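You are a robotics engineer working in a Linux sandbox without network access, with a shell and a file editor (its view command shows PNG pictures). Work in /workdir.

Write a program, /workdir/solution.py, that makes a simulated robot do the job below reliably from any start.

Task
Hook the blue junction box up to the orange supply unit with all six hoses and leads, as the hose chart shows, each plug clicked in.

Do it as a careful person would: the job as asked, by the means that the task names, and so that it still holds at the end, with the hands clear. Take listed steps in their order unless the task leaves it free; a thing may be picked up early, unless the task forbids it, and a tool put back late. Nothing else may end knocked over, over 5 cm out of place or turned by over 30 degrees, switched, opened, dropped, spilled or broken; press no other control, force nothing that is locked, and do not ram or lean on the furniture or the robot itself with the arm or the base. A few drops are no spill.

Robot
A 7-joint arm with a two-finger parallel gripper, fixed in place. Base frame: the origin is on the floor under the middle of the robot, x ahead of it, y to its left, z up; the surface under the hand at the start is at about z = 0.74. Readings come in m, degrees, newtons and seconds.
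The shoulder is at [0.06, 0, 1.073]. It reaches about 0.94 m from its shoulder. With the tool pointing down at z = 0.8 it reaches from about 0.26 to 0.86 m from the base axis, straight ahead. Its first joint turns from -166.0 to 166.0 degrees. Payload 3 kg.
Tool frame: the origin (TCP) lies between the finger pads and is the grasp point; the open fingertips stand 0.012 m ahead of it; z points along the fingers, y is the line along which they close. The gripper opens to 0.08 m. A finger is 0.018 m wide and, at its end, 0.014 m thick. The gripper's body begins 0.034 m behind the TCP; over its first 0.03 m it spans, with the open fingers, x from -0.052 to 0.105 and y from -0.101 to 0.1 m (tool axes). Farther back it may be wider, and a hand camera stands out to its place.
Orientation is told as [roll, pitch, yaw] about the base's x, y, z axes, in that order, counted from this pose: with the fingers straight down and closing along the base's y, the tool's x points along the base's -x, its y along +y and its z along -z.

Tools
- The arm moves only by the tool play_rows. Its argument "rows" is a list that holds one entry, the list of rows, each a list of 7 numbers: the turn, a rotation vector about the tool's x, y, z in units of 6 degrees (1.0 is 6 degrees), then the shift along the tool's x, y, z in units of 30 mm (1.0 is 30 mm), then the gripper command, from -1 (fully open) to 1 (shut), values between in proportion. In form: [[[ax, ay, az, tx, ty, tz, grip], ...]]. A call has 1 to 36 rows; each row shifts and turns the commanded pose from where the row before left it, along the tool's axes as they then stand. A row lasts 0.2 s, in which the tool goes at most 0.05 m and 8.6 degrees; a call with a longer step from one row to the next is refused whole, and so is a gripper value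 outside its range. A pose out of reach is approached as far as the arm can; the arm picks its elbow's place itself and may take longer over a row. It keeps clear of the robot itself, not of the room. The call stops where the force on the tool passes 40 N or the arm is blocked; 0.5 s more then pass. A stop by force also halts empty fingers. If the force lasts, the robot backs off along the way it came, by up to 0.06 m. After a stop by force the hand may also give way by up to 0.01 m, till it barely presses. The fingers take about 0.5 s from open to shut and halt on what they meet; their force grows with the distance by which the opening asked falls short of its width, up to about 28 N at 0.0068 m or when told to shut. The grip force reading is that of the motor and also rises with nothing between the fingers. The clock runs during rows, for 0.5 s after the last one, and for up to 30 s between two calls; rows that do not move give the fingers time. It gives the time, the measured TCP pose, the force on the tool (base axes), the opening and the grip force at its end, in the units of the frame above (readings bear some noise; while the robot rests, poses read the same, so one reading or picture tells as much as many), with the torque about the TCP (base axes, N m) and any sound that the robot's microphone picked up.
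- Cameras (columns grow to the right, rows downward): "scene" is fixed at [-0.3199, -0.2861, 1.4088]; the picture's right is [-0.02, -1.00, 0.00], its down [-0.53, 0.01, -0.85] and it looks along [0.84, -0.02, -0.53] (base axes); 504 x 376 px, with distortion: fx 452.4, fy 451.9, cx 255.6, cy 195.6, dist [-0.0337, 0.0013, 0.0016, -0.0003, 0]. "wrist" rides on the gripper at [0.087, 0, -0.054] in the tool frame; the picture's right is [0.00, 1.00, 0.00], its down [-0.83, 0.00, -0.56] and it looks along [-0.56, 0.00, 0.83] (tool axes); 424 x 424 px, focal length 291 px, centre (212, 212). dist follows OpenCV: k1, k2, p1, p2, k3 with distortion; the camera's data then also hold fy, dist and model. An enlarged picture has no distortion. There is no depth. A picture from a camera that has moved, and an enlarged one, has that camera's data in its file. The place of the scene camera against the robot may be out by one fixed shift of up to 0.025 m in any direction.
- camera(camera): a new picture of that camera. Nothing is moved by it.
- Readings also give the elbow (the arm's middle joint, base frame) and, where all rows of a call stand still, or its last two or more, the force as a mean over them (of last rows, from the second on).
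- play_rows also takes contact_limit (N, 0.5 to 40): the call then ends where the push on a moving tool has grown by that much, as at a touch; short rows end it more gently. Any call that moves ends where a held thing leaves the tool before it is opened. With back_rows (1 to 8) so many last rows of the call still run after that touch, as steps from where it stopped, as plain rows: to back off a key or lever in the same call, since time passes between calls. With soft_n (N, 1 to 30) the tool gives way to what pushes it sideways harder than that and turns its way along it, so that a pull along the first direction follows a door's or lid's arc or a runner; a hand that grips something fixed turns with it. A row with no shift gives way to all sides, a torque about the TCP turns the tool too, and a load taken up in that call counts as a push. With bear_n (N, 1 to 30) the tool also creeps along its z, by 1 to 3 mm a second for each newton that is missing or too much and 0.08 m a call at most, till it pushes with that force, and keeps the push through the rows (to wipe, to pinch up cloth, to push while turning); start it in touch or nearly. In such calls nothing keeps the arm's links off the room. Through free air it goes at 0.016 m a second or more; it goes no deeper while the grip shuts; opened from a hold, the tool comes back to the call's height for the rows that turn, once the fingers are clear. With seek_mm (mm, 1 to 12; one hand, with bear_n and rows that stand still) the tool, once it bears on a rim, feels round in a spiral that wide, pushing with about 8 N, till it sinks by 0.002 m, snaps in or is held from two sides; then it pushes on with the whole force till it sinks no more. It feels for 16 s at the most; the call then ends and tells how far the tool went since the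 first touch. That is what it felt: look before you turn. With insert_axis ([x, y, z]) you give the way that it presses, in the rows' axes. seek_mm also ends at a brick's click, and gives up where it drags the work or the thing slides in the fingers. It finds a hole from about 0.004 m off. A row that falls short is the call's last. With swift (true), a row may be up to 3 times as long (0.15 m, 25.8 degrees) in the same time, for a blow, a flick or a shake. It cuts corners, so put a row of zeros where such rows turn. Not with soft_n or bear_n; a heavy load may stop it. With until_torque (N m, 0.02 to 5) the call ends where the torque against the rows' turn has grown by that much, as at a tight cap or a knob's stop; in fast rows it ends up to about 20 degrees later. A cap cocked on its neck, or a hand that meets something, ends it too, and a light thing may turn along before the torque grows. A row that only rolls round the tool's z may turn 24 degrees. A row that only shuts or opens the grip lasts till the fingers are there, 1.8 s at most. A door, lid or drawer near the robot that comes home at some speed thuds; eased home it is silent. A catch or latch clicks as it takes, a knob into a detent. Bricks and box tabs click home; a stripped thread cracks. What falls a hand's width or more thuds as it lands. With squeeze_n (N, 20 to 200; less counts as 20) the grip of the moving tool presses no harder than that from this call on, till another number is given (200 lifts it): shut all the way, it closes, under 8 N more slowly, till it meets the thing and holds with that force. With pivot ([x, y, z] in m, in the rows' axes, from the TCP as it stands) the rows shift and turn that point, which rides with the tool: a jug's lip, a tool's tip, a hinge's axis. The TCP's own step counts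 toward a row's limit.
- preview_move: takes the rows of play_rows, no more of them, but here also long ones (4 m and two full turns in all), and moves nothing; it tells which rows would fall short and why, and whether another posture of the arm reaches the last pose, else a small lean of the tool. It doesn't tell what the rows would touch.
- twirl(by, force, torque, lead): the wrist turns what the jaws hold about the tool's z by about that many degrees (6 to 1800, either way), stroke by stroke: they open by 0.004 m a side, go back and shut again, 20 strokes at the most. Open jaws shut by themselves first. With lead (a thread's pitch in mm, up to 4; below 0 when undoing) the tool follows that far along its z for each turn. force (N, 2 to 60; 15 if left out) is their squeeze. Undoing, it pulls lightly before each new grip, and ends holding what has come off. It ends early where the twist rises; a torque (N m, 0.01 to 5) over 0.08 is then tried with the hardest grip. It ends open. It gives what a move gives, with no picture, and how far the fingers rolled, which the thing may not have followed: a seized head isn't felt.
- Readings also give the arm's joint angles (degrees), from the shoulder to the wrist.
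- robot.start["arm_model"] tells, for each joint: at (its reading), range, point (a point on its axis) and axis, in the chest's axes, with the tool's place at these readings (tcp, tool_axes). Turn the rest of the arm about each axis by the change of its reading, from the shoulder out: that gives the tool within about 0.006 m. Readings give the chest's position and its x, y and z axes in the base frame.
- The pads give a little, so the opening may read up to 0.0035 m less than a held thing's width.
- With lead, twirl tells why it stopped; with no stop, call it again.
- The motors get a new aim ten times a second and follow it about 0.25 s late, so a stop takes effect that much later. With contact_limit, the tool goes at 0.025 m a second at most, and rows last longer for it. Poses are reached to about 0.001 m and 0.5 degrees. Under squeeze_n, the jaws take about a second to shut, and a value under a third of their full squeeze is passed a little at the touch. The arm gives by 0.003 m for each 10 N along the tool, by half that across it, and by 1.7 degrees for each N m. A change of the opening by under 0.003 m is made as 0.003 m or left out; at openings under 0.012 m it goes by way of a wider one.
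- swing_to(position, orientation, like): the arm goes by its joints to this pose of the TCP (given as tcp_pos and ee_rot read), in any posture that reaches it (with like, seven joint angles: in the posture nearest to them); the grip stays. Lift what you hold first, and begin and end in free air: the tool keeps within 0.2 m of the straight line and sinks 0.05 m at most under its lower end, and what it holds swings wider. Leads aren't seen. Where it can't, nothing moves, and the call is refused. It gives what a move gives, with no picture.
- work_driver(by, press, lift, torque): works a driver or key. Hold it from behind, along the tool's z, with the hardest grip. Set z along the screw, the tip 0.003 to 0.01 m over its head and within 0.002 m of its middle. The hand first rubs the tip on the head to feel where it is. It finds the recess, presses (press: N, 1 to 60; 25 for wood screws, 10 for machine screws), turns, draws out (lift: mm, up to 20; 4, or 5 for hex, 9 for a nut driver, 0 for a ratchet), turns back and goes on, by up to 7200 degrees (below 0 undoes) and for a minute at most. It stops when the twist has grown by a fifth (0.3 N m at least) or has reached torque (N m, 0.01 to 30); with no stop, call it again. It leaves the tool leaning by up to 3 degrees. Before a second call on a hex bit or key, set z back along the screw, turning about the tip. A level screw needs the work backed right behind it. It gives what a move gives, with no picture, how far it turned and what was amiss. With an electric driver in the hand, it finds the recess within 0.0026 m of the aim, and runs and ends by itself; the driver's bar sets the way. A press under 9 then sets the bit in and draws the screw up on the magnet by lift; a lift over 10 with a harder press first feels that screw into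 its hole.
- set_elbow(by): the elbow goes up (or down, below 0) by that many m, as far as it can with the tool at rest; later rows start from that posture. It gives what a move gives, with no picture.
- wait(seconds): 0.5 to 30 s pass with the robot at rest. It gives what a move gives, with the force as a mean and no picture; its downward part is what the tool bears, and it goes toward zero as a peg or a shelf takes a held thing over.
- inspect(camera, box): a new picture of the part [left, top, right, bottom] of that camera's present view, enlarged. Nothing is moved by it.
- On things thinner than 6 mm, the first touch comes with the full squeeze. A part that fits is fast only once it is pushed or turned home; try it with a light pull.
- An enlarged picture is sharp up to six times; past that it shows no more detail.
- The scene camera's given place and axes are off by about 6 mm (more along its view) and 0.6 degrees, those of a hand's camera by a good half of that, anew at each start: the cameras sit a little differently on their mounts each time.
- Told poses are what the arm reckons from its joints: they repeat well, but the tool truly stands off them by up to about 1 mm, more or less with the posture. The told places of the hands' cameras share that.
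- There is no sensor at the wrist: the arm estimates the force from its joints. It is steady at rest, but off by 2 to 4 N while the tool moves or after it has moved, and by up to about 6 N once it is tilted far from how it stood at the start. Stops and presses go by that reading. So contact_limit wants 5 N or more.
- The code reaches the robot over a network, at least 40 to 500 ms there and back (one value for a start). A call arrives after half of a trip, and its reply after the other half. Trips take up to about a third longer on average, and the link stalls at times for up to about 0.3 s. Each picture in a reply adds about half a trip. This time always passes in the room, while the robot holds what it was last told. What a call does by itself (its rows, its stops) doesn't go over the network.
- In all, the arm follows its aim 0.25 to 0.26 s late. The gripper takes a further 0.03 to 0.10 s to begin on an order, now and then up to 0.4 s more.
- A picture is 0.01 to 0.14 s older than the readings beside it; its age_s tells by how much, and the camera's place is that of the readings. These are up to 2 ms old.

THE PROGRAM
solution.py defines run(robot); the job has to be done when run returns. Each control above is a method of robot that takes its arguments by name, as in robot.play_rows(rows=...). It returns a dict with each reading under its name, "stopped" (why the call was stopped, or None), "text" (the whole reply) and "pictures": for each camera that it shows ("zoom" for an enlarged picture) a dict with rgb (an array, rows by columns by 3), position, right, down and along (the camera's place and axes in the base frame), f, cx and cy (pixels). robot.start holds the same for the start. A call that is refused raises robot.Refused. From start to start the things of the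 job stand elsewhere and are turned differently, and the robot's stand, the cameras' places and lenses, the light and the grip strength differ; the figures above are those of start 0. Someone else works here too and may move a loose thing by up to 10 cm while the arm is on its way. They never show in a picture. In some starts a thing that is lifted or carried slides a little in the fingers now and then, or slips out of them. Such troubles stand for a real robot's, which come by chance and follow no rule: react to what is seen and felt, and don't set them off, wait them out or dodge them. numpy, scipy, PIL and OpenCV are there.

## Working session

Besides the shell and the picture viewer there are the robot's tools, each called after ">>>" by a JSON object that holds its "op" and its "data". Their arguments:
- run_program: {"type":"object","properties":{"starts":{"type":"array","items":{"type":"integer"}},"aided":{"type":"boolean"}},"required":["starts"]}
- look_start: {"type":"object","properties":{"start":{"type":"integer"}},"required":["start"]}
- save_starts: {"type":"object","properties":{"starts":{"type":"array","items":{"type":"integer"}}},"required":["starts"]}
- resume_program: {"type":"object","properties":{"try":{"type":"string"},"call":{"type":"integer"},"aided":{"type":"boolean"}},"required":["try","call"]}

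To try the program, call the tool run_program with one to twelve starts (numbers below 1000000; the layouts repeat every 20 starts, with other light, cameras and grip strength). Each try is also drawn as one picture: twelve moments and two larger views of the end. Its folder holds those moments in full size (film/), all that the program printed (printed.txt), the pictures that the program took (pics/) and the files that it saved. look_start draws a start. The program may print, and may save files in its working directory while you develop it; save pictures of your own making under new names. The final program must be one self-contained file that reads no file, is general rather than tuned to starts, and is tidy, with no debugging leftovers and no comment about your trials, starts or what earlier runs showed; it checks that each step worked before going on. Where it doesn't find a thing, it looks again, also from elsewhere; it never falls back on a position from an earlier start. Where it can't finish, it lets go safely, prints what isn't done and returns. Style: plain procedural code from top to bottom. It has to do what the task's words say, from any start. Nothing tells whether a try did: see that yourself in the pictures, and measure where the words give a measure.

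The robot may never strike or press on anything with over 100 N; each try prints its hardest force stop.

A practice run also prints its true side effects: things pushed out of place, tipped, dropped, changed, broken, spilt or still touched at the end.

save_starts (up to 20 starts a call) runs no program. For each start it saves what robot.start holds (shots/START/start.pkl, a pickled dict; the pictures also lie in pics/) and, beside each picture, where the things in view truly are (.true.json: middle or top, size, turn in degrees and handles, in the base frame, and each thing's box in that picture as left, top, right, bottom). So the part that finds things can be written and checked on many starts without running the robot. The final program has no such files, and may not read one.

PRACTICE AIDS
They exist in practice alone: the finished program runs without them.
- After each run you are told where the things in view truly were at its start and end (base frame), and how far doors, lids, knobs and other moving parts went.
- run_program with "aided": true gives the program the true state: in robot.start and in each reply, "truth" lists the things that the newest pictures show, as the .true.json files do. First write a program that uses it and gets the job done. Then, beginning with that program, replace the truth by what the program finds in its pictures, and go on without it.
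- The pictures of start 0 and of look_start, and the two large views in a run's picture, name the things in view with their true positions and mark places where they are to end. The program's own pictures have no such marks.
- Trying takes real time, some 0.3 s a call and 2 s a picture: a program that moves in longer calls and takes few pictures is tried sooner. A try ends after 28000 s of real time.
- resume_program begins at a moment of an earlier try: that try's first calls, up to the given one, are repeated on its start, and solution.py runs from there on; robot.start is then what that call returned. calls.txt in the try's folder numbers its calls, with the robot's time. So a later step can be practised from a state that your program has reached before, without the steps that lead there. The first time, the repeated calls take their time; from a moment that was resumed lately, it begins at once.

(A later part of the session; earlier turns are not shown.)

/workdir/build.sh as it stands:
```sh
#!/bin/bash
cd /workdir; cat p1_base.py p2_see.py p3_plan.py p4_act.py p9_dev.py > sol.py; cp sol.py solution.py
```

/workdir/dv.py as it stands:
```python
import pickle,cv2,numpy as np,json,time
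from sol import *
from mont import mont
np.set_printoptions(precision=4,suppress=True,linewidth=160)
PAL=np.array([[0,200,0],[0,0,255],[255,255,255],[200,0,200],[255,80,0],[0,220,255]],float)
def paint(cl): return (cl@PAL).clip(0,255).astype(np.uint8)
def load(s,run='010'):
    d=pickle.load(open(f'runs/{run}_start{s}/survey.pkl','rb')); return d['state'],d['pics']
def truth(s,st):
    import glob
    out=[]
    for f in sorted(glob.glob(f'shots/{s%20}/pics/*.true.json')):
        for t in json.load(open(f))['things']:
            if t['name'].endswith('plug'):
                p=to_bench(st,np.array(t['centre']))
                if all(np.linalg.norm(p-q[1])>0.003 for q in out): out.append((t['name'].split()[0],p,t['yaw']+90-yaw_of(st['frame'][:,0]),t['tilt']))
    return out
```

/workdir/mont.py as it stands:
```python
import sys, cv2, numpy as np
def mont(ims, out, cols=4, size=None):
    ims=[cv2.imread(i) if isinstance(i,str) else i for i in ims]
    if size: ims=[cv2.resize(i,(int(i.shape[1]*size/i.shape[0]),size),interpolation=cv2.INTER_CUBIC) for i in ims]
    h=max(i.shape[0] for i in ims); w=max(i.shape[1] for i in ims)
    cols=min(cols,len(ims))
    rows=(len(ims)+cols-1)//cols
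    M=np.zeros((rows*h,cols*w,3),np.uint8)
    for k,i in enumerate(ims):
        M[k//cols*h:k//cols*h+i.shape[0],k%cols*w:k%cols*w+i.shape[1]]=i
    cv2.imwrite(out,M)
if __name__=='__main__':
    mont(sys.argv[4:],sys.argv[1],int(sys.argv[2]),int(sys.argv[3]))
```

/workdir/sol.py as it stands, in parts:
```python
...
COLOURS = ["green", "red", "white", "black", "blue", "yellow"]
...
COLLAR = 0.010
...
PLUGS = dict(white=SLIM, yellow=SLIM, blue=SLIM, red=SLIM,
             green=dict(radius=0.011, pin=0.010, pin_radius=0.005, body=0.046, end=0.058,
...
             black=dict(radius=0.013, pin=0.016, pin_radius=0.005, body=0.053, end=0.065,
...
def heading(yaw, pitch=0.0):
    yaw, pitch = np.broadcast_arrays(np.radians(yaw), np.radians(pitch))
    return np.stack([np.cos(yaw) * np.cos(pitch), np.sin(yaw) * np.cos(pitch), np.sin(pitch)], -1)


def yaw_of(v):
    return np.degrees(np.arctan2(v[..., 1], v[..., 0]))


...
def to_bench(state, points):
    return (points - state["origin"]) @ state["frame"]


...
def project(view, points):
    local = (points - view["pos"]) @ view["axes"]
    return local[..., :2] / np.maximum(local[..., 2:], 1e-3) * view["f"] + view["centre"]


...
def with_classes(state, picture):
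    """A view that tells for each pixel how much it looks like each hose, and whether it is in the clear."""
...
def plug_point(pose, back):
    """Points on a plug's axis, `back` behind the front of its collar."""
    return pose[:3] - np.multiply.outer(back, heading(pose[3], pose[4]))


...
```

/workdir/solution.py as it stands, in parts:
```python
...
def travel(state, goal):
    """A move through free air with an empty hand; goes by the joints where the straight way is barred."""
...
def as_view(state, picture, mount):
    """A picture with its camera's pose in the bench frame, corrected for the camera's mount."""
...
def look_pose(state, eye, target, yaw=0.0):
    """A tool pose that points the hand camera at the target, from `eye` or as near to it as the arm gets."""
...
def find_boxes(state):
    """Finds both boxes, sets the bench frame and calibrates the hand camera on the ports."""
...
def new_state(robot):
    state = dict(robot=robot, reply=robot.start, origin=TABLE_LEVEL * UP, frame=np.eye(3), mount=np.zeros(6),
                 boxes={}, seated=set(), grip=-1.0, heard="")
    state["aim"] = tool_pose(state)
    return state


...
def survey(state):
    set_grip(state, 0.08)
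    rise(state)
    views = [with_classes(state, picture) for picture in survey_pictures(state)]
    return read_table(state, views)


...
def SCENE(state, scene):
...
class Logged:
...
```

```bash
cd /workdir; cat >> dv.py <<'E'
def log(run): return pickle.load(open(f'runs/{run}/log.pkl','rb'))
def scn(run,k):
    d=pickle.load(open(f'runs/{run}/scene{k:02d}.pkl','rb')); return d['state'],d['scene'],d['n']
def cams(L,a,b): return [(i,L[i][2]) for i in range(a,min(b,len(L))) if L[i][0]=='camera']
def vpaint(v): 
    im=paint(np.dstack([v['classes'][c] for c in COLOURS])); im[v['clear']==0]=60; return im
def overlay(v,c,pose,im=None,k=1):
    im=v['rgb'][:,:,::-1].copy() if im is None else im
    z=PLUGS[c]; a=heading(pose[3],pose[4]); l=heading(pose[3]+90); u=np.cross(a,l); t=np.linspace(0,2*np.pi,24)
    for s,r in ((-z['pin'],z['pin_radius']),(0,z['radius']),(COLLAR,z['radius']),(z['body'],z['radius']),(z['end'],z['hose'])):
        cv2.polylines(im,[((project(v,plug_point(pose,s)+r*(np.outer(np.cos(t),l)+np.outer(np.sin(t),u)))*k+(k-1)/2)*16).astype(np.int32)],True,(255,255,0),1,cv2.LINE_AA,4)
    return im
def true_plug(st,reply,c,near):
    T=[t for t in reply.get('truth',[]) if t['name']==c+' plug']
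    T=[(to_bench(st,np.array(t['centre'])),t['yaw']+90-yaw_of(st['frame'][:,0]),t['tilt']-90,t['size']) for t in T]
    T=[t for t in T if np.linalg.norm(t[0]-near)<0.04]
    return T[0] if T else None
E
python3 - <<'E'
from dv import *
ims=[]
for run,k in (('012_start2',1),('012_start2',2)):
    L=log(run); st,sc,n=scn(run,k)
    for i,r in cams(L,n+1,n+12):
        v=with_classes(st,r['pictures']['wrist'])
        pl=min([p for p in sc['plugs'] if p['colour']=='black'],key=lambda p:np.linalg.norm(p['pose'][:3]-v['pos']))
        print(true_plug(st,r,'black',pl['pose'][:3]),pl['pose'])
        ims+=[overlay(v,'black',pl['pose']),vpaint(v)]
mont(ims,'v/m.png',4,480)
E
```

```text
None [-0.1988  0.3215  0.0125 90.664   0.    ]
None [-0.1988  0.3215  0.0125 90.664   0.    ]
None [ -0.1821  -0.3866   0.0125 292.4478   0.    ]
None [ -0.1821  -0.3866   0.0125 292.4478   0.    ]
```

View /workdir/v/m.png

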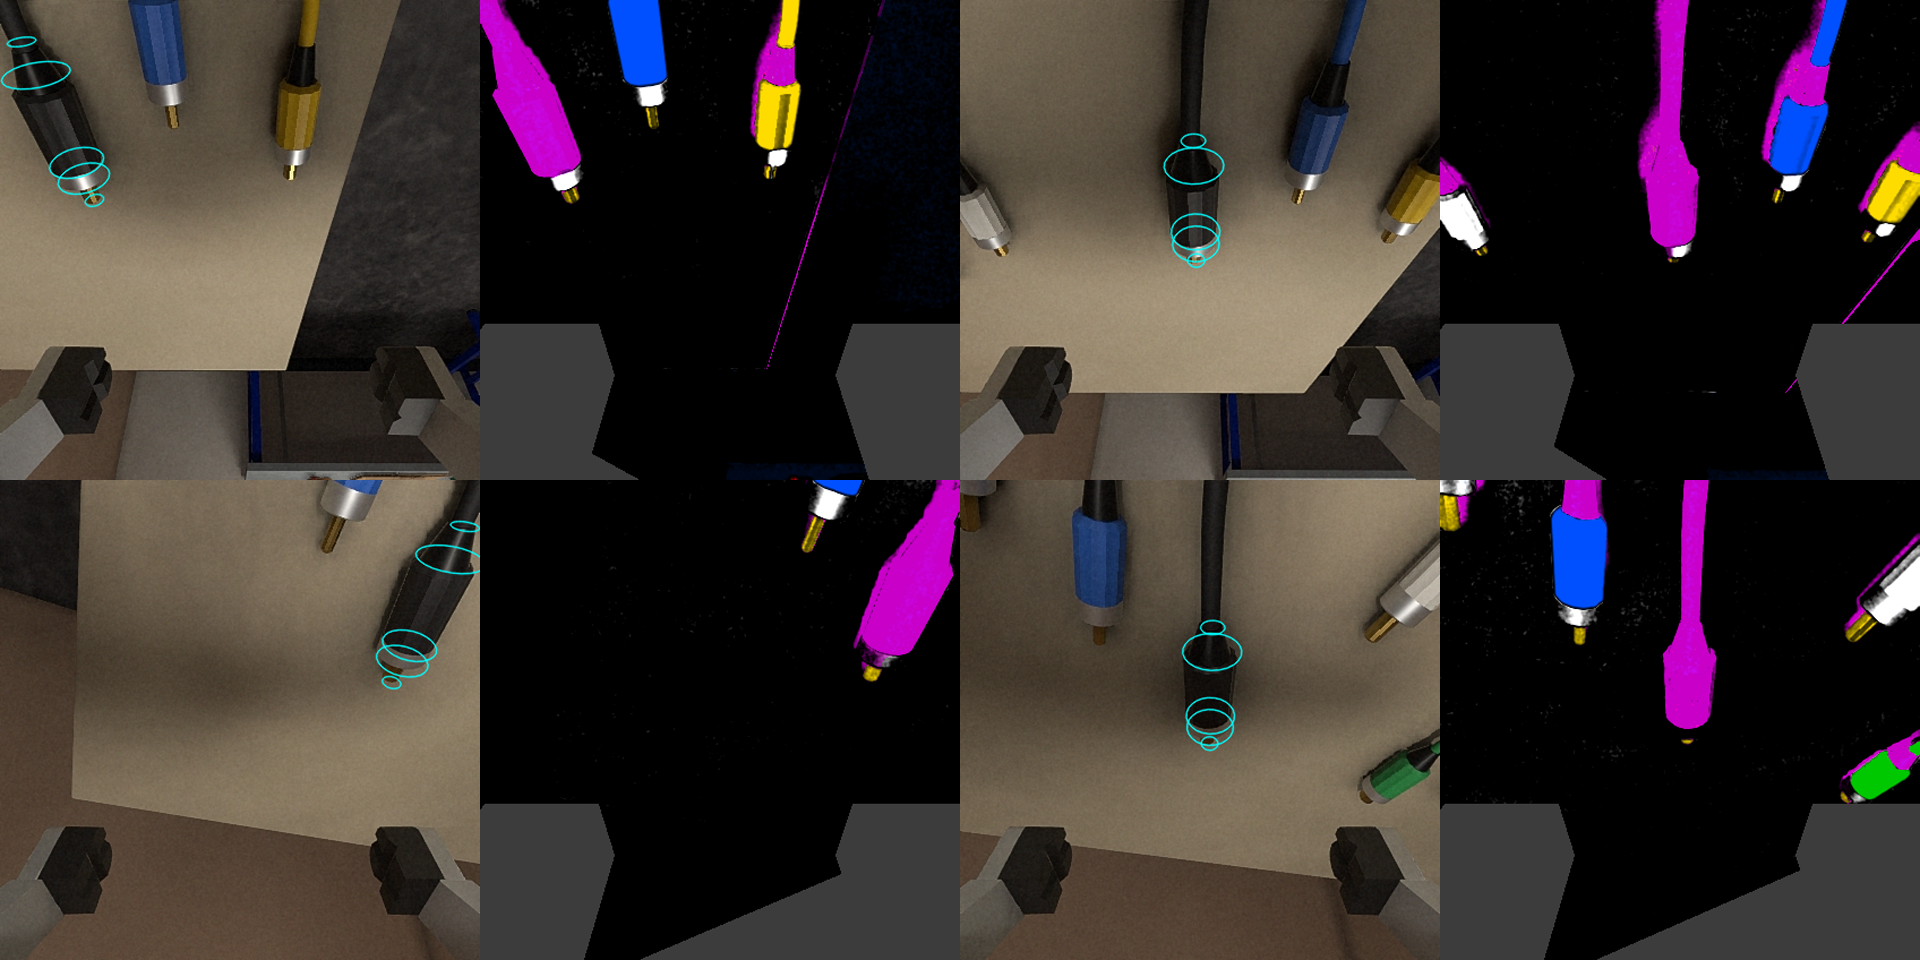

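```bash
cd /workdir; ./build.sh; cat >> solution.py <<'E'

def run(robot):
    state = new_state(Logged(robot))
    find_boxes(state)
    scene = survey(state); SCENE(state, scene)
    out=[]
    for plug in scene["plugs"]:
        if plug["pose"][1] < 0:
            mid = plug_point(plug["pose"], 0.024)
            travel(state, look_pose(state, mid + [0,0,0.33], mid))
            view = as_view(state, robot.camera(camera="wrist")["pictures"]["wrist"], state["mount"])
            c = project(view, mid)
            out.append((plug, robot.inspect(camera="wrist", box=[int(c[0]-42), int(c[1]-42), int(c[0]+42), int(c[1]+42)])))
    pickle.dump(out, open("zooms.pkl", "wb"))
E
```

```text
(no output)
```

>>> {"op": "run_program", "data": {"starts": [12]}}

```text
start 12: the program ran to its end; ended at 75 s after 48 calls; force stops 0; side effects: none; picture: runs/013_start12/film.png
truly, at the start (base frame, m): white air hose middle [0.571, 0.213, 0.744]; white plug middle [0.567, 0.504, 0.748], turned 1.0 degrees; white plug middle [0.576, -0.078, 0.748], turned 1.0 degrees; yellow gas hose middle [0.434, 0.246, 0.744]; yellow plug middle [0.434, 0.537, 0.748], turned 0.0 degrees; yellow plug middle [0.434, -0.045, 0.748], turned 0.0 degrees; green control lead middle [0.67, 0.093, 0.744]; green plug middle [0.682, 0.385, 0.75], turned -2.0 degrees; green plug middle [0.657, -0.199, 0.75], turned -2.0 degrees; blue water hose middle [0.469, 0.15, 0.744]; blue plug middle [0.469, 0.442, 0.748], turned 0.0 degrees; blue plug middle [0.469, -0.142, 0.748], turned 0.0 degrees; red water hose middle [0.534, 0.03, 0.744]; red plug middle [0.531, 0.321, 0.748], turned 0.0 degrees; red plug middle [0.523, -0.261, 0.748], turned -3.0 degrees; black welding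 lead middle [0.515, 0.15, 0.745]
truly, at the end (base frame, m): white air hose middle [0.571, 0.213, 0.744]; white plug middle [0.567, 0.504, 0.748], turned 1.0 degrees; white plug middle [0.576, -0.078, 0.748], turned 1.0 degrees; yellow gas hose middle [0.434, 0.246, 0.744]; yellow plug middle [0.434, 0.537, 0.748], turned 0.0 degrees; yellow plug middle [0.434, -0.045, 0.748], turned 0.0 degrees; green control lead middle [0.67, 0.093, 0.744]; green plug middle [0.682, 0.385, 0.75], turned -2.0 degrees; green plug middle [0.657, -0.199, 0.75], turned -2.0 degrees; blue water hose middle [0.469, 0.15, 0.744]; blue plug middle [0.469, 0.442, 0.748], turned 0.0 degrees; blue plug middle [0.469, -0.142, 0.748], turned 0.0 degrees; red water hose middle [0.534, 0.03, 0.744]; red plug middle [0.531, 0.321, 0.748], turned 0.0 degrees; red plug middle [0.523, -0.261, 0.748], turned -3.0 degrees; black welding lead middle [0.515, 0.15, 0.745]
--- step 1 call 30 t 50.0 plugs 12 seated 0
```

```bash
cd /workdir && ls && cat build.sh && wc -l p*.py && cat p1_base.py
```

```text
base.py
build.sh
c1.py
devlib.py
dv.py
e1.py
e1s.sh
e2.py
geo.py
lib0.py
mont.py
p1_base.py
p2_see.py
p3_plan.py
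p4_act.py
p9_dev.py
pics
pk.py
runs
shots
sol.py
solution.py
start0
sv.py
sv2.py
t1.py
tops.sh
v
#!/bin/bash
cd /workdir; cat p1_base.py p2_see.py p3_plan.py p4_act.py p9_dev.py > sol.py; cp sol.py solution.py
  411 p1_base.py
  215 p2_see.py
  209 p3_plan.py
  280 p4_act.py
   53 p9_dev.py
    8 pk.py
 1176 total
"""Connects the junction box to the supply unit with all six hoses.

Perception and planning use the bench frame: x points into the port panels,
y to their left, z up, and the origin lies on the table between the two boxes.
A plug's pose is (x, y, z, yaw, pitch) of the front of its collar; its pin
points along the yaw.
"""
import itertools

import cv2
import numpy as np
from scipy.optimize import least_squares
from scipy.spatial.distance import cdist
from scipy.spatial.transform import Rotation
from scipy.special import expit

# ---------------------------------------------------------------- the parts

COLOURS = ["green", "red", "white", "black", "blue", "yellow"]
BOXES = {
    "supply": dict(paint="orange", spans=((0, 0.24), (-0.182, 0.182), (0, 0.192)),
                   ports=["white", "yellow", "green", "blue", "red", "black"]),
    "junction": dict(paint="blue", spans=((0, 0.12), (-0.182, 0.182), (0, 0.126)),
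                     ports=["yellow", "white", "blue", "green", "black", "red"]),
}
FOOT = (-0.022, 0), (-0.112, -0.088), (0, 0.007)
TABLE_EDGE, TABLE_END = -0.35, 0.65
PORT_HEIGHT = 0.055
PORT_PITCH = 0.056
HOSE_LENGTH = 0.52
COLLAR = 0.010
# Direction and strength of each colour in log chroma, taken against the table.
HUES = dict(green=(-158, 0.8), red=(0, 0.95), blue=(125, 0.9), yellow=(-85, 1.3))
# How much pin, collar, body, sleeve and hose show of a plug's own colour, and of black (white on a black plug).
LOOKS = dict(other=[(0, 0, 1, 0, 1), (0, 0, 0, 0.9, 0)],
             yellow=[(0.4, 0, 1, 0, 1), (0, 0, 0, 0.9, 0)],
             white=[(0.2, 0.6, 1, 0, 1), (0, 0, 0, 0.9, 0)],
             black=[(0.2, 0.2, 0.9, 1, 1), (0, 0.6, 0, 0, 0)])
# Sizes in m; `body` and `end` are measured back from the collar's front. The hand
# holds a plug `hold` behind the collar's front, leaning back by `tilt` degrees.
SLIM = dict(radius=0.009, pin=0.014, pin_radius=0.003, body=0.041, end=0.053,
            hose=0.004, disc=0.017, hold=0.036, rise=0.007, tilt=23)
PLUGS = dict(white=SLIM, yellow=SLIM, blue=SLIM, red=SLIM,
             green=dict(radius=0.011, pin=0.010, pin_radius=0.005, body=0.046, end=0.058,
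                        hose=0.004, disc=0.019, hold=0.040, rise=0.005, tilt=20),
             black=dict(radius=0.013, pin=0.016, pin_radius=0.005, body=0.053, end=0.065,
                        hose=0.005, disc=0.0205, hold=0.046, rise=0.003, tilt=15))

# ---------------------------------------------------------------- the robot

UP = np.array([0.0, 0.0, 1.0])
TOOL_DOWN = np.diag([-1.0, 1.0, -1.0])
TABLE_LEVEL = 0.74
SHOULDER = np.array([0.06, 0.0, 1.073])
CAMERA_PLACE = np.array([0.087, 0.0, -0.054])
CAMERA_AXES = np.array([[0.0, -0.8264, -0.563], [1.0, 0.0, 0.0], [0.0, -0.563, 0.8264]])
TRAVEL_HEIGHT = 0.22
CARRY_HEIGHT = 0.105
RAKE_BERTH = 0.0325
MAX_STEPS = 9

# Height maps of the table, and the margins by which they are grown.
CELL, MAP_CORNER, MAP_SHAPE = 0.002, np.array([-0.52, -0.76]), (340, 760)
MARGINS = (0.002, 0.004, 0.006, 0.010)


# ---------------------------------------------------------------- geometry

def unit(v):
    return v / np.linalg.norm(v, axis=-1, keepdims=True)


def wrap(degrees):
    return (degrees + 180) % 360 - 180


def heading(yaw, pitch=0.0):
    yaw, pitch = np.broadcast_arrays(np.radians(yaw), np.radians(pitch))
    return np.stack([np.cos(yaw) * np.cos(pitch), np.sin(yaw) * np.cos(pitch), np.sin(pitch)], -1)


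def yaw_of(v):
    return np.degrees(np.arctan2(v[..., 1], v[..., 0]))


def turn(axes, degrees):
    return Rotation.from_euler(axes, degrees, degrees=True).as_matrix()


def hand_axes(yaw, tilt):
    """Tool axes with the fingers leaning towards `yaw` by `tilt` and the camera trailing."""
    forward, left = heading(yaw, tilt), heading(np.add(yaw, 90))
    forward, left = np.broadcast_arrays(forward, left)
    return np.stack([-forward, left, np.cross(-forward, left)], -1)


def to_bench(state, points):
    return (points - state["origin"]) @ state["frame"]


def stretch(state, p, axes):
    """Least distance from the shoulder to the wrist for a tool pose; the arm spans 0.715 m."""
    arm = p - 0.207 * axes[..., 2] - to_bench(state, SHOULDER)
    along = np.sum(arm * axes[..., 2], -1)
    return np.hypot(along, np.sqrt(np.sum(arm * arm, -1) - along ** 2) - 0.088)


def wrist_twist(state, p, yaw):
    """About what the last joint reads at a tool pose, measured from the middle of its range."""
    return wrap(yaw_of(p - to_bench(state, SHOULDER)) - yaw + 45)


def port_pose(state, name, colour):
    """The pose of a plug that is seated in a port."""
    x, y, yaw = state["boxes"][name]
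    offset = (2.5 - BOXES[name]["ports"].index(colour)) * PORT_PITCH
    return np.append(np.array([x, y, PORT_HEIGHT]) + offset * heading(yaw + 90), [yaw, 0.0])


# ---------------------------------------------------------------- moving

def tool_pose(state):
    reply = state["reply"]
    return to_bench(state, np.array(reply["tcp_pos"])), state["frame"].T @ turn("xyz", reply["ee_rot"]) @ TOOL_DOWN


def poses_between(state, start, goal, step):
    """Evenly spaced poses; the hand turns whichever way its last joint allows."""
    (p0, r0), (p1, r1) = start, goal
    yaw0, yaw1 = yaw_of(r0[:, 1]) - 90, yaw_of(r1[:, 1]) - 90
    spin = wrap(yaw1 - yaw0)
    sweep = wrap(yaw_of(p1 - to_bench(state, SHOULDER)) - yaw_of(p0 - to_bench(state, SHOULDER)))
    if abs(spin) > 25 and abs(wrist_twist(state, p0, yaw0) + sweep - spin) > 180:
        spin -= 360 * np.sign(spin)
    lean = Rotation.from_matrix((turn("z", spin) @ r0).T @ r1).as_rotvec()
    count = int(np.ceil(max(np.linalg.norm(p1 - p0) / step, (abs(spin) + np.degrees(np.linalg.norm(lean))) / 8, 1)))
    return [(p0 + (p1 - p0) * k, turn("z", spin * k) @ r0 @ Rotation.from_rotvec(lean * k).as_matrix())
            for k in np.arange(1, count + 1) / count]


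def rows_through(poses, grip):
    return [[*(Rotation.from_matrix(r0.T @ r1).as_rotvec(degrees=True) / 6).tolist(),
             *(r0.T @ (p1 - p0) / 0.03).tolist(), float(grip)]
            for (p0, r0), (p1, r1) in zip(poses, poses[1:])]


def route(state, goals, step):
    poses = [state["aim"]]
    for goal in goals:
        poses += poses_between(state, poses[-1], goal, step)
    return poses


def play(state, rows, **options):
    state["reply"] = state["robot"].play_rows(rows=[rows], **options)
    state["heard"] += str(state["reply"].get("heard", ""))
    return state["reply"]["stopped"]


def move(state, *goals, step=0.045, rest=0, **options):
    """Goes through the goals in straight lines. False if the move was stopped or fell short."""
    poses = route(state, goals, step)
    poses += poses[-1:] * rest
    for first in range(0, len(poses) - 1, 36):
        part = poses[first:first + 37]
        stopped = play(state, rows_through(part, state["grip"]), **options)
        p, axes = tool_pose(state)
        askew = Rotation.from_matrix(axes.T @ part[-1][1]).magnitude()
        if stopped or np.linalg.norm(p - part[-1][0]) > 0.012 or askew > np.radians(4):
            state["aim"] = p, axes
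            return False
        state["aim"] = part[-1]
    return True


def travel(state, goal):
    """A move through free air with an empty hand; goes by the joints where the straight way is barred."""
    if move(state, goal, rest=2):
        return True
    p, axes = state["origin"] + state["frame"] @ goal[0], state["frame"] @ goal[1]
    try:
        state["reply"] = state["robot"].swing_to(
            position=p.tolist(), orientation=Rotation.from_matrix(axes @ TOOL_DOWN).as_euler("xyz", degrees=True).tolist())
    except state["robot"].Refused:
        return False
    state["aim"] = tool_pose(state)
    return move(state, goal, rest=2)


def set_grip(state, opening):
    """Sets the fingers' opening in m (0 grips) and returns the opening that they reach."""
    state["grip"] = float(np.clip(1 - opening / 0.04, -1, 1))
    play(state, [[0.0] * 6 + [state["grip"]]] * 2)
    return state["reply"]["finger_gap"]


# ---------------------------------------------------------------- pictures

def as_view(state, picture, mount):
    """A picture with its camera's pose in the bench frame, corrected for the camera's mount."""
    u, _, vt = np.linalg.svd(np.column_stack([picture["right"], picture["down"], picture["along"]]))
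    axes = state["frame"].T @ u @ vt
    return dict(rgb=np.asarray(picture["rgb"], np.uint8),
                pos=to_bench(state, np.array(picture["position"])) + axes @ mount[:3],
                axes=axes @ Rotation.from_rotvec(mount[3:]).as_matrix(),
                f=np.array([picture["f"], picture.get("fy", picture["f"])]),
                centre=np.array([picture["cx"], picture["cy"]]) - 0.5)


def project(view, points):
    local = (points - view["pos"]) @ view["axes"]
    return local[..., :2] / np.maximum(local[..., 2:], 1e-3) * view["f"] + view["centre"]


def rays(view, pixels):
    xy = (pixels - view["centre"]) / view["f"]
    return np.concatenate([xy, np.ones_like(xy[..., :1])], -1) @ view["axes"].T


def at_height(view, pixels, z):
    d = rays(view, pixels)
    return view["pos"] + d * (z - view["pos"][2]) / np.minimum(d[..., 2:], -1e-3)


def sample(image, pixels):
    """Interpolated image values; zero outside the image."""
    flat = np.asarray(pixels, np.float32).reshape(-1, pixels.shape[-2], 2)
    return cv2.remap(image, flat, None, cv2.INTER_LINEAR).reshape(pixels.shape[:-1] + image.shape[2:])


def look_pose(state, eye, target, yaw=0.0):
    """A tool pose that points the hand camera at the target, from `eye` or as near to it as the arm gets."""
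    inward = to_bench(state, SHOULDER) - eye
    side = np.sign(np.cross(heading(yaw), inward)[2])
    for back, swing in itertools.product(np.arange(0, 0.6, 0.02), (0, 15, 30, 45)):
        place = eye + back * unit(inward * [1, 1, 0])
        along = unit(target - place)
        right = heading(yaw + side * swing + 90)
        right = unit(right - along * (right @ along))
        axes = Rotation.from_matrix(np.column_stack([right, np.cross(along, right), along]) @ CAMERA_AXES.T).as_matrix()
        if stretch(state, place - axes @ CAMERA_PLACE, axes) < 0.69:
            break
    return place - axes @ CAMERA_PLACE, axes


def picture_from(state, pose):
    travel(state, pose)
    return state["robot"].camera(camera="wrist")["pictures"]["wrist"]


# ---------------------------------------------------------------- finding the boxes

def paint_masks(rgb):
    hsv = cv2.cvtColor(cv2.GaussianBlur(rgb, (0, 0), 0.7), cv2.COLOR_RGB2HSV_FULL).astype(float)
    hue, saturation, lit = hsv[..., 0] * 360 / 256, hsv[..., 1] / 255, hsv[..., 2] > 30
    ranges = dict(red=(-3, 12, 0.6), orange=(17.5, 8.5, 0.75), yellow=(47, 12, 0.65),
                  green=(130, 35, 0.4), blue=(225, 25, 0.4))
    return {name: lit & (abs(wrap(hue - middle)) < spread) & (saturation > least)
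            for name, (middle, spread, least) in ranges.items()}


def blobs(mask, least):
    count, labels, stats, _ = cv2.connectedComponentsWithStats(mask.astype(np.uint8), connectivity=4)
    return [np.argwhere(labels == i)[:, ::-1] for i in range(1, count) if stats[i, cv2.CC_STAT_AREA] >= least]


def rough_bench(view):
    """Origin and yaw of the bench frame from the two painted lids, or None."""
    masks, lids = paint_masks(view["rgb"]), []
    for box in BOXES.values():
        solid = cv2.morphologyEx(masks[box["paint"]].astype(np.uint8), cv2.MORPH_OPEN, np.ones((7, 7), np.uint8))
        found = [at_height(view, blob, box["spans"][2][1]) for blob in blobs(solid, 300)]
        found = [points for points in found if np.linalg.norm(points.mean(0)) < 1.3
                 and all(0.2 < np.linalg.norm(points.mean(0) - lid) < 0.55 for lid in lids)]
        if not found:
            return None
        points = max(found, key=len)
        lids.append(np.average(points, 0, np.linalg.norm(points - view["pos"], axis=1) ** 3))
    yaw = yaw_of(lids[0] - lids[1]) - 82
    return ((lids[0] + lids[1]) / 2 - 0.085 * heading(yaw)) * [1, 1, 0], yaw


def match_ports(view, name):
    """A box's (x, y, yaw) from the order of its coloured discs in one picture, or None."""
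    masks, order, spots = paint_masks(view["rgb"]), BOXES[name]["ports"], []
    for colour in ("yellow", "green", "blue", "red"):
        for blob in blobs(masks[colour], 25):
            place = at_height(view, blob.mean(0), PORT_HEIGHT)
            scale = (place - view["pos"]) @ view["axes"][:, 2] / view["f"][0]
            narrow, wide = np.sqrt(abs(np.linalg.eigvalsh(np.cov(blob.T)))) * scale
            if narrow > 0.003 and 0.006 < wide < 0.014:
                spots.append((2.5 - order.index(colour), place))
    best, box = (3, -np.inf), None
    for (k1, p1), (k2, p2) in itertools.permutations(spots, 2):
        if k1 > k2 and abs(np.linalg.norm(p1 - p2) / ((k1 - k2) * PORT_PITCH) - 1) < 0.12:
            left = unit(p1 - p2)
            middle = (p1 + p2 - (k1 + k2) * PORT_PITCH * left) / 2
            misses = np.array([np.linalg.norm(middle + k * PORT_PITCH * left - p) for k, p in spots])
            merit = (np.sum(misses < 0.01), -np.sum(misses[misses < 0.01]))
            if merit > best and (middle - view["pos"]) @ np.cross(left, UP) > 0:
                best, box = merit, np.append(middle[:2], yaw_of(left) - 90)
    return box


def disc_centre(view, port, radius):
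    """The pixel of a port's middle, from a circle fitted to the rim of its disc; None unless it shows whole."""
    place, left = port[:3], heading(port[3] + 90)
    angles = np.linspace(0, 2 * np.pi, 60, endpoint=False)
    basis = np.column_stack([np.cos(angles), np.sin(angles), np.ones(60)])
    spokes = basis[:, :2] @ np.array([left, UP])
    for span in (0.007, 0.003, 0.003):
        radii, pace = np.linspace(radius - span, radius + span, 41, retstep=True)
        pixels = project(view, place + spokes[:, None] * radii[:, None])
        if pixels.min() < 1 or pixels.max() > len(view["rgb"]) - 2:
            return None
        strip = cv2.GaussianBlur(sample(view["rgb"].astype(np.float32), pixels), (0, 0), 1.5, sigmaY=0.01)
        edge = cv2.GaussianBlur(np.linalg.norm(np.gradient(strip, axis=1), axis=2), (0, 0), 0.0006 / pace, sigmaY=0.01)
        peak = np.clip(edge.argmax(1), 1, 39)
        a, b, c = (edge[np.arange(60), peak + i] for i in (-1, 0, 1))
        found = radii[peak] + np.clip((a - c) / (2 * (a - 2 * b + c) - 1e-9), -1, 1) * pace
        weight = np.ones(60)
        for _ in range(8):
            circle = np.linalg.lstsq(basis * weight[:, None], found * weight, rcond=None)[0]
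            miss = abs(found - basis @ circle)
            weight = 1 / (1 + (miss / max(0.0003, 1.5 * np.median(miss))) ** 2)
        place = place + circle[0] * left + circle[1] * UP
    return project(view, place) if np.mean(miss < 0.0007) > 0.8 and abs(circle[2] / radius - 1) < 0.12 else None


def shift_frame(state, origin, yaw):
    """Moves the bench frame to a place and yaw that are given in the present one."""
    p, axes = state["aim"]
    state["aim"] = (p - origin) @ turn("z", yaw), turn("z", -yaw) @ axes
    state["origin"] = state["origin"] + state["frame"] @ origin
    state["frame"] = state["frame"] @ turn("z", yaw)
    state["boxes"] = {name: np.append(((np.append(box[:2], 0) - origin) @ turn("z", yaw))[:2], box[2] - yaw)
                      for name, box in state["boxes"].items()}


def fit_ports(state, pictures):
    """Fits the boxes, the table's level and the camera's mount to the ports in all pictures."""
    def apply(x):
        return dict(state, boxes=dict(zip(BOXES, x[7:].reshape(2, 3))), origin=state["origin"] + x[6] * UP)

    def misses(x):
        trial = apply(x)
        views = [as_view(trial, picture, x[:6]) for picture in pictures]
        errors = [project(views[k], port_pose(trial, name, colour)[:3]) - pixel for k, name, colour, pixel in seen]
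        return np.concatenate(errors + [0.3 * x[:7] / [0.004, 0.004, 0.005, 0.006, 0.006, 0.006, 0.004]])

    for _ in range(2):
        seen = [(k, name, colour, disc_centre(as_view(state, picture, state["mount"]),
                                              port_pose(state, name, colour), PLUGS[colour]["disc"]))
                for k, picture in enumerate(pictures) for name in BOXES for colour in COLOURS]
        seen = [sight for sight in seen if sight[3] is not None]
        if min(sum(sight[1] == name for sight in seen) for name in BOXES) < 4:
            return False
        guess = np.concatenate([state["mount"], [0], *state["boxes"].values()])
        x = least_squares(misses, guess, loss="cauchy", f_scale=0.6, x_scale="jac").x
        state["mount"], state["boxes"] = x[:6], apply(x)["boxes"]
        middle = np.mean(list(state["boxes"].values()), 0)
        shift_frame(state, np.append(middle[:2], x[6]), middle[2])
    return np.median(abs(misses(np.concatenate([state["mount"], [0], *state["boxes"].values()])))) < 0.6


def find_boxes(state):
    """Finds both boxes, sets the bench frame and calibrates the hand camera on the ports."""
    no_mount = np.zeros(6)
    rough = rough_bench(as_view(state, state["robot"].start["pictures"]["scene"], no_mount))
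    sweep = [(0.7 * heading(yaw), yaw) for yaw in (0, 40, -40, 80, -80)]
    pictures, found = [], {}
    for origin, yaw in ([rough] if rough else []) + sweep:
        for side in (0.17, -0.17):
            target = origin + side * heading(yaw + 90)
            eye = target - 0.33 * heading(yaw) + 0.36 * UP
            pictures.append(picture_from(state, look_pose(state, eye, target - 0.08 * heading(yaw), yaw)))
            for name in BOXES:
                box = match_ports(as_view(state, pictures[-1], no_mount), name)
                if box is not None:
                    found.setdefault(name, box)
        if len(found) == len(BOXES):
            break
    else:
        return False
    state["boxes"] = {name: found[name] for name in BOXES}
    middle = np.mean(list(found.values()), 0)
    shift_frame(state, np.append(middle[:2], 0), middle[2])
    for height in (0.15, 0.19):
        for y, yaw, tilt in ((-0.30, 40, 8), (-0.19, 0, 20), (-0.07, -40, 8), (0.07, 40, 8), (0.19, 0, 20), (0.28, -35, 8)):
            pictures.append(picture_from(state, (np.array([-0.17, y, height]), hand_axes(yaw, tilt))))
        if fit_ports(state, pictures):
            return True
    return False


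def new_state(robot):
    state = dict(robot=robot, reply=robot.start, origin=TABLE_LEVEL * UP, frame=np.eye(3), mount=np.zeros(6),
                 boxes={}, seated=set(), grip=-1.0, heard="")
    state["aim"] = tool_pose(state)
    return state


def survey_pictures(state, columns=(0.27, 0.0, -0.27)):
    """Pictures of the table from two rows of places above it."""
    stations = [([-0.15, y, 0.34], [-0.12, y, 0]) for y in columns]
    stations += [([-0.37, y, 0.32], [-0.19, y, 0]) for y in columns[::-1]]
    poses = [look_pose(state, np.array(eye), np.array(target)) for eye, target in stations]
    p, axes = state["aim"]
    if np.linalg.norm(poses[-1][0] - p) < np.linalg.norm(poses[0][0] - p):
        poses.reverse()
    return [picture_from(state, pose) for pose in poses]
```

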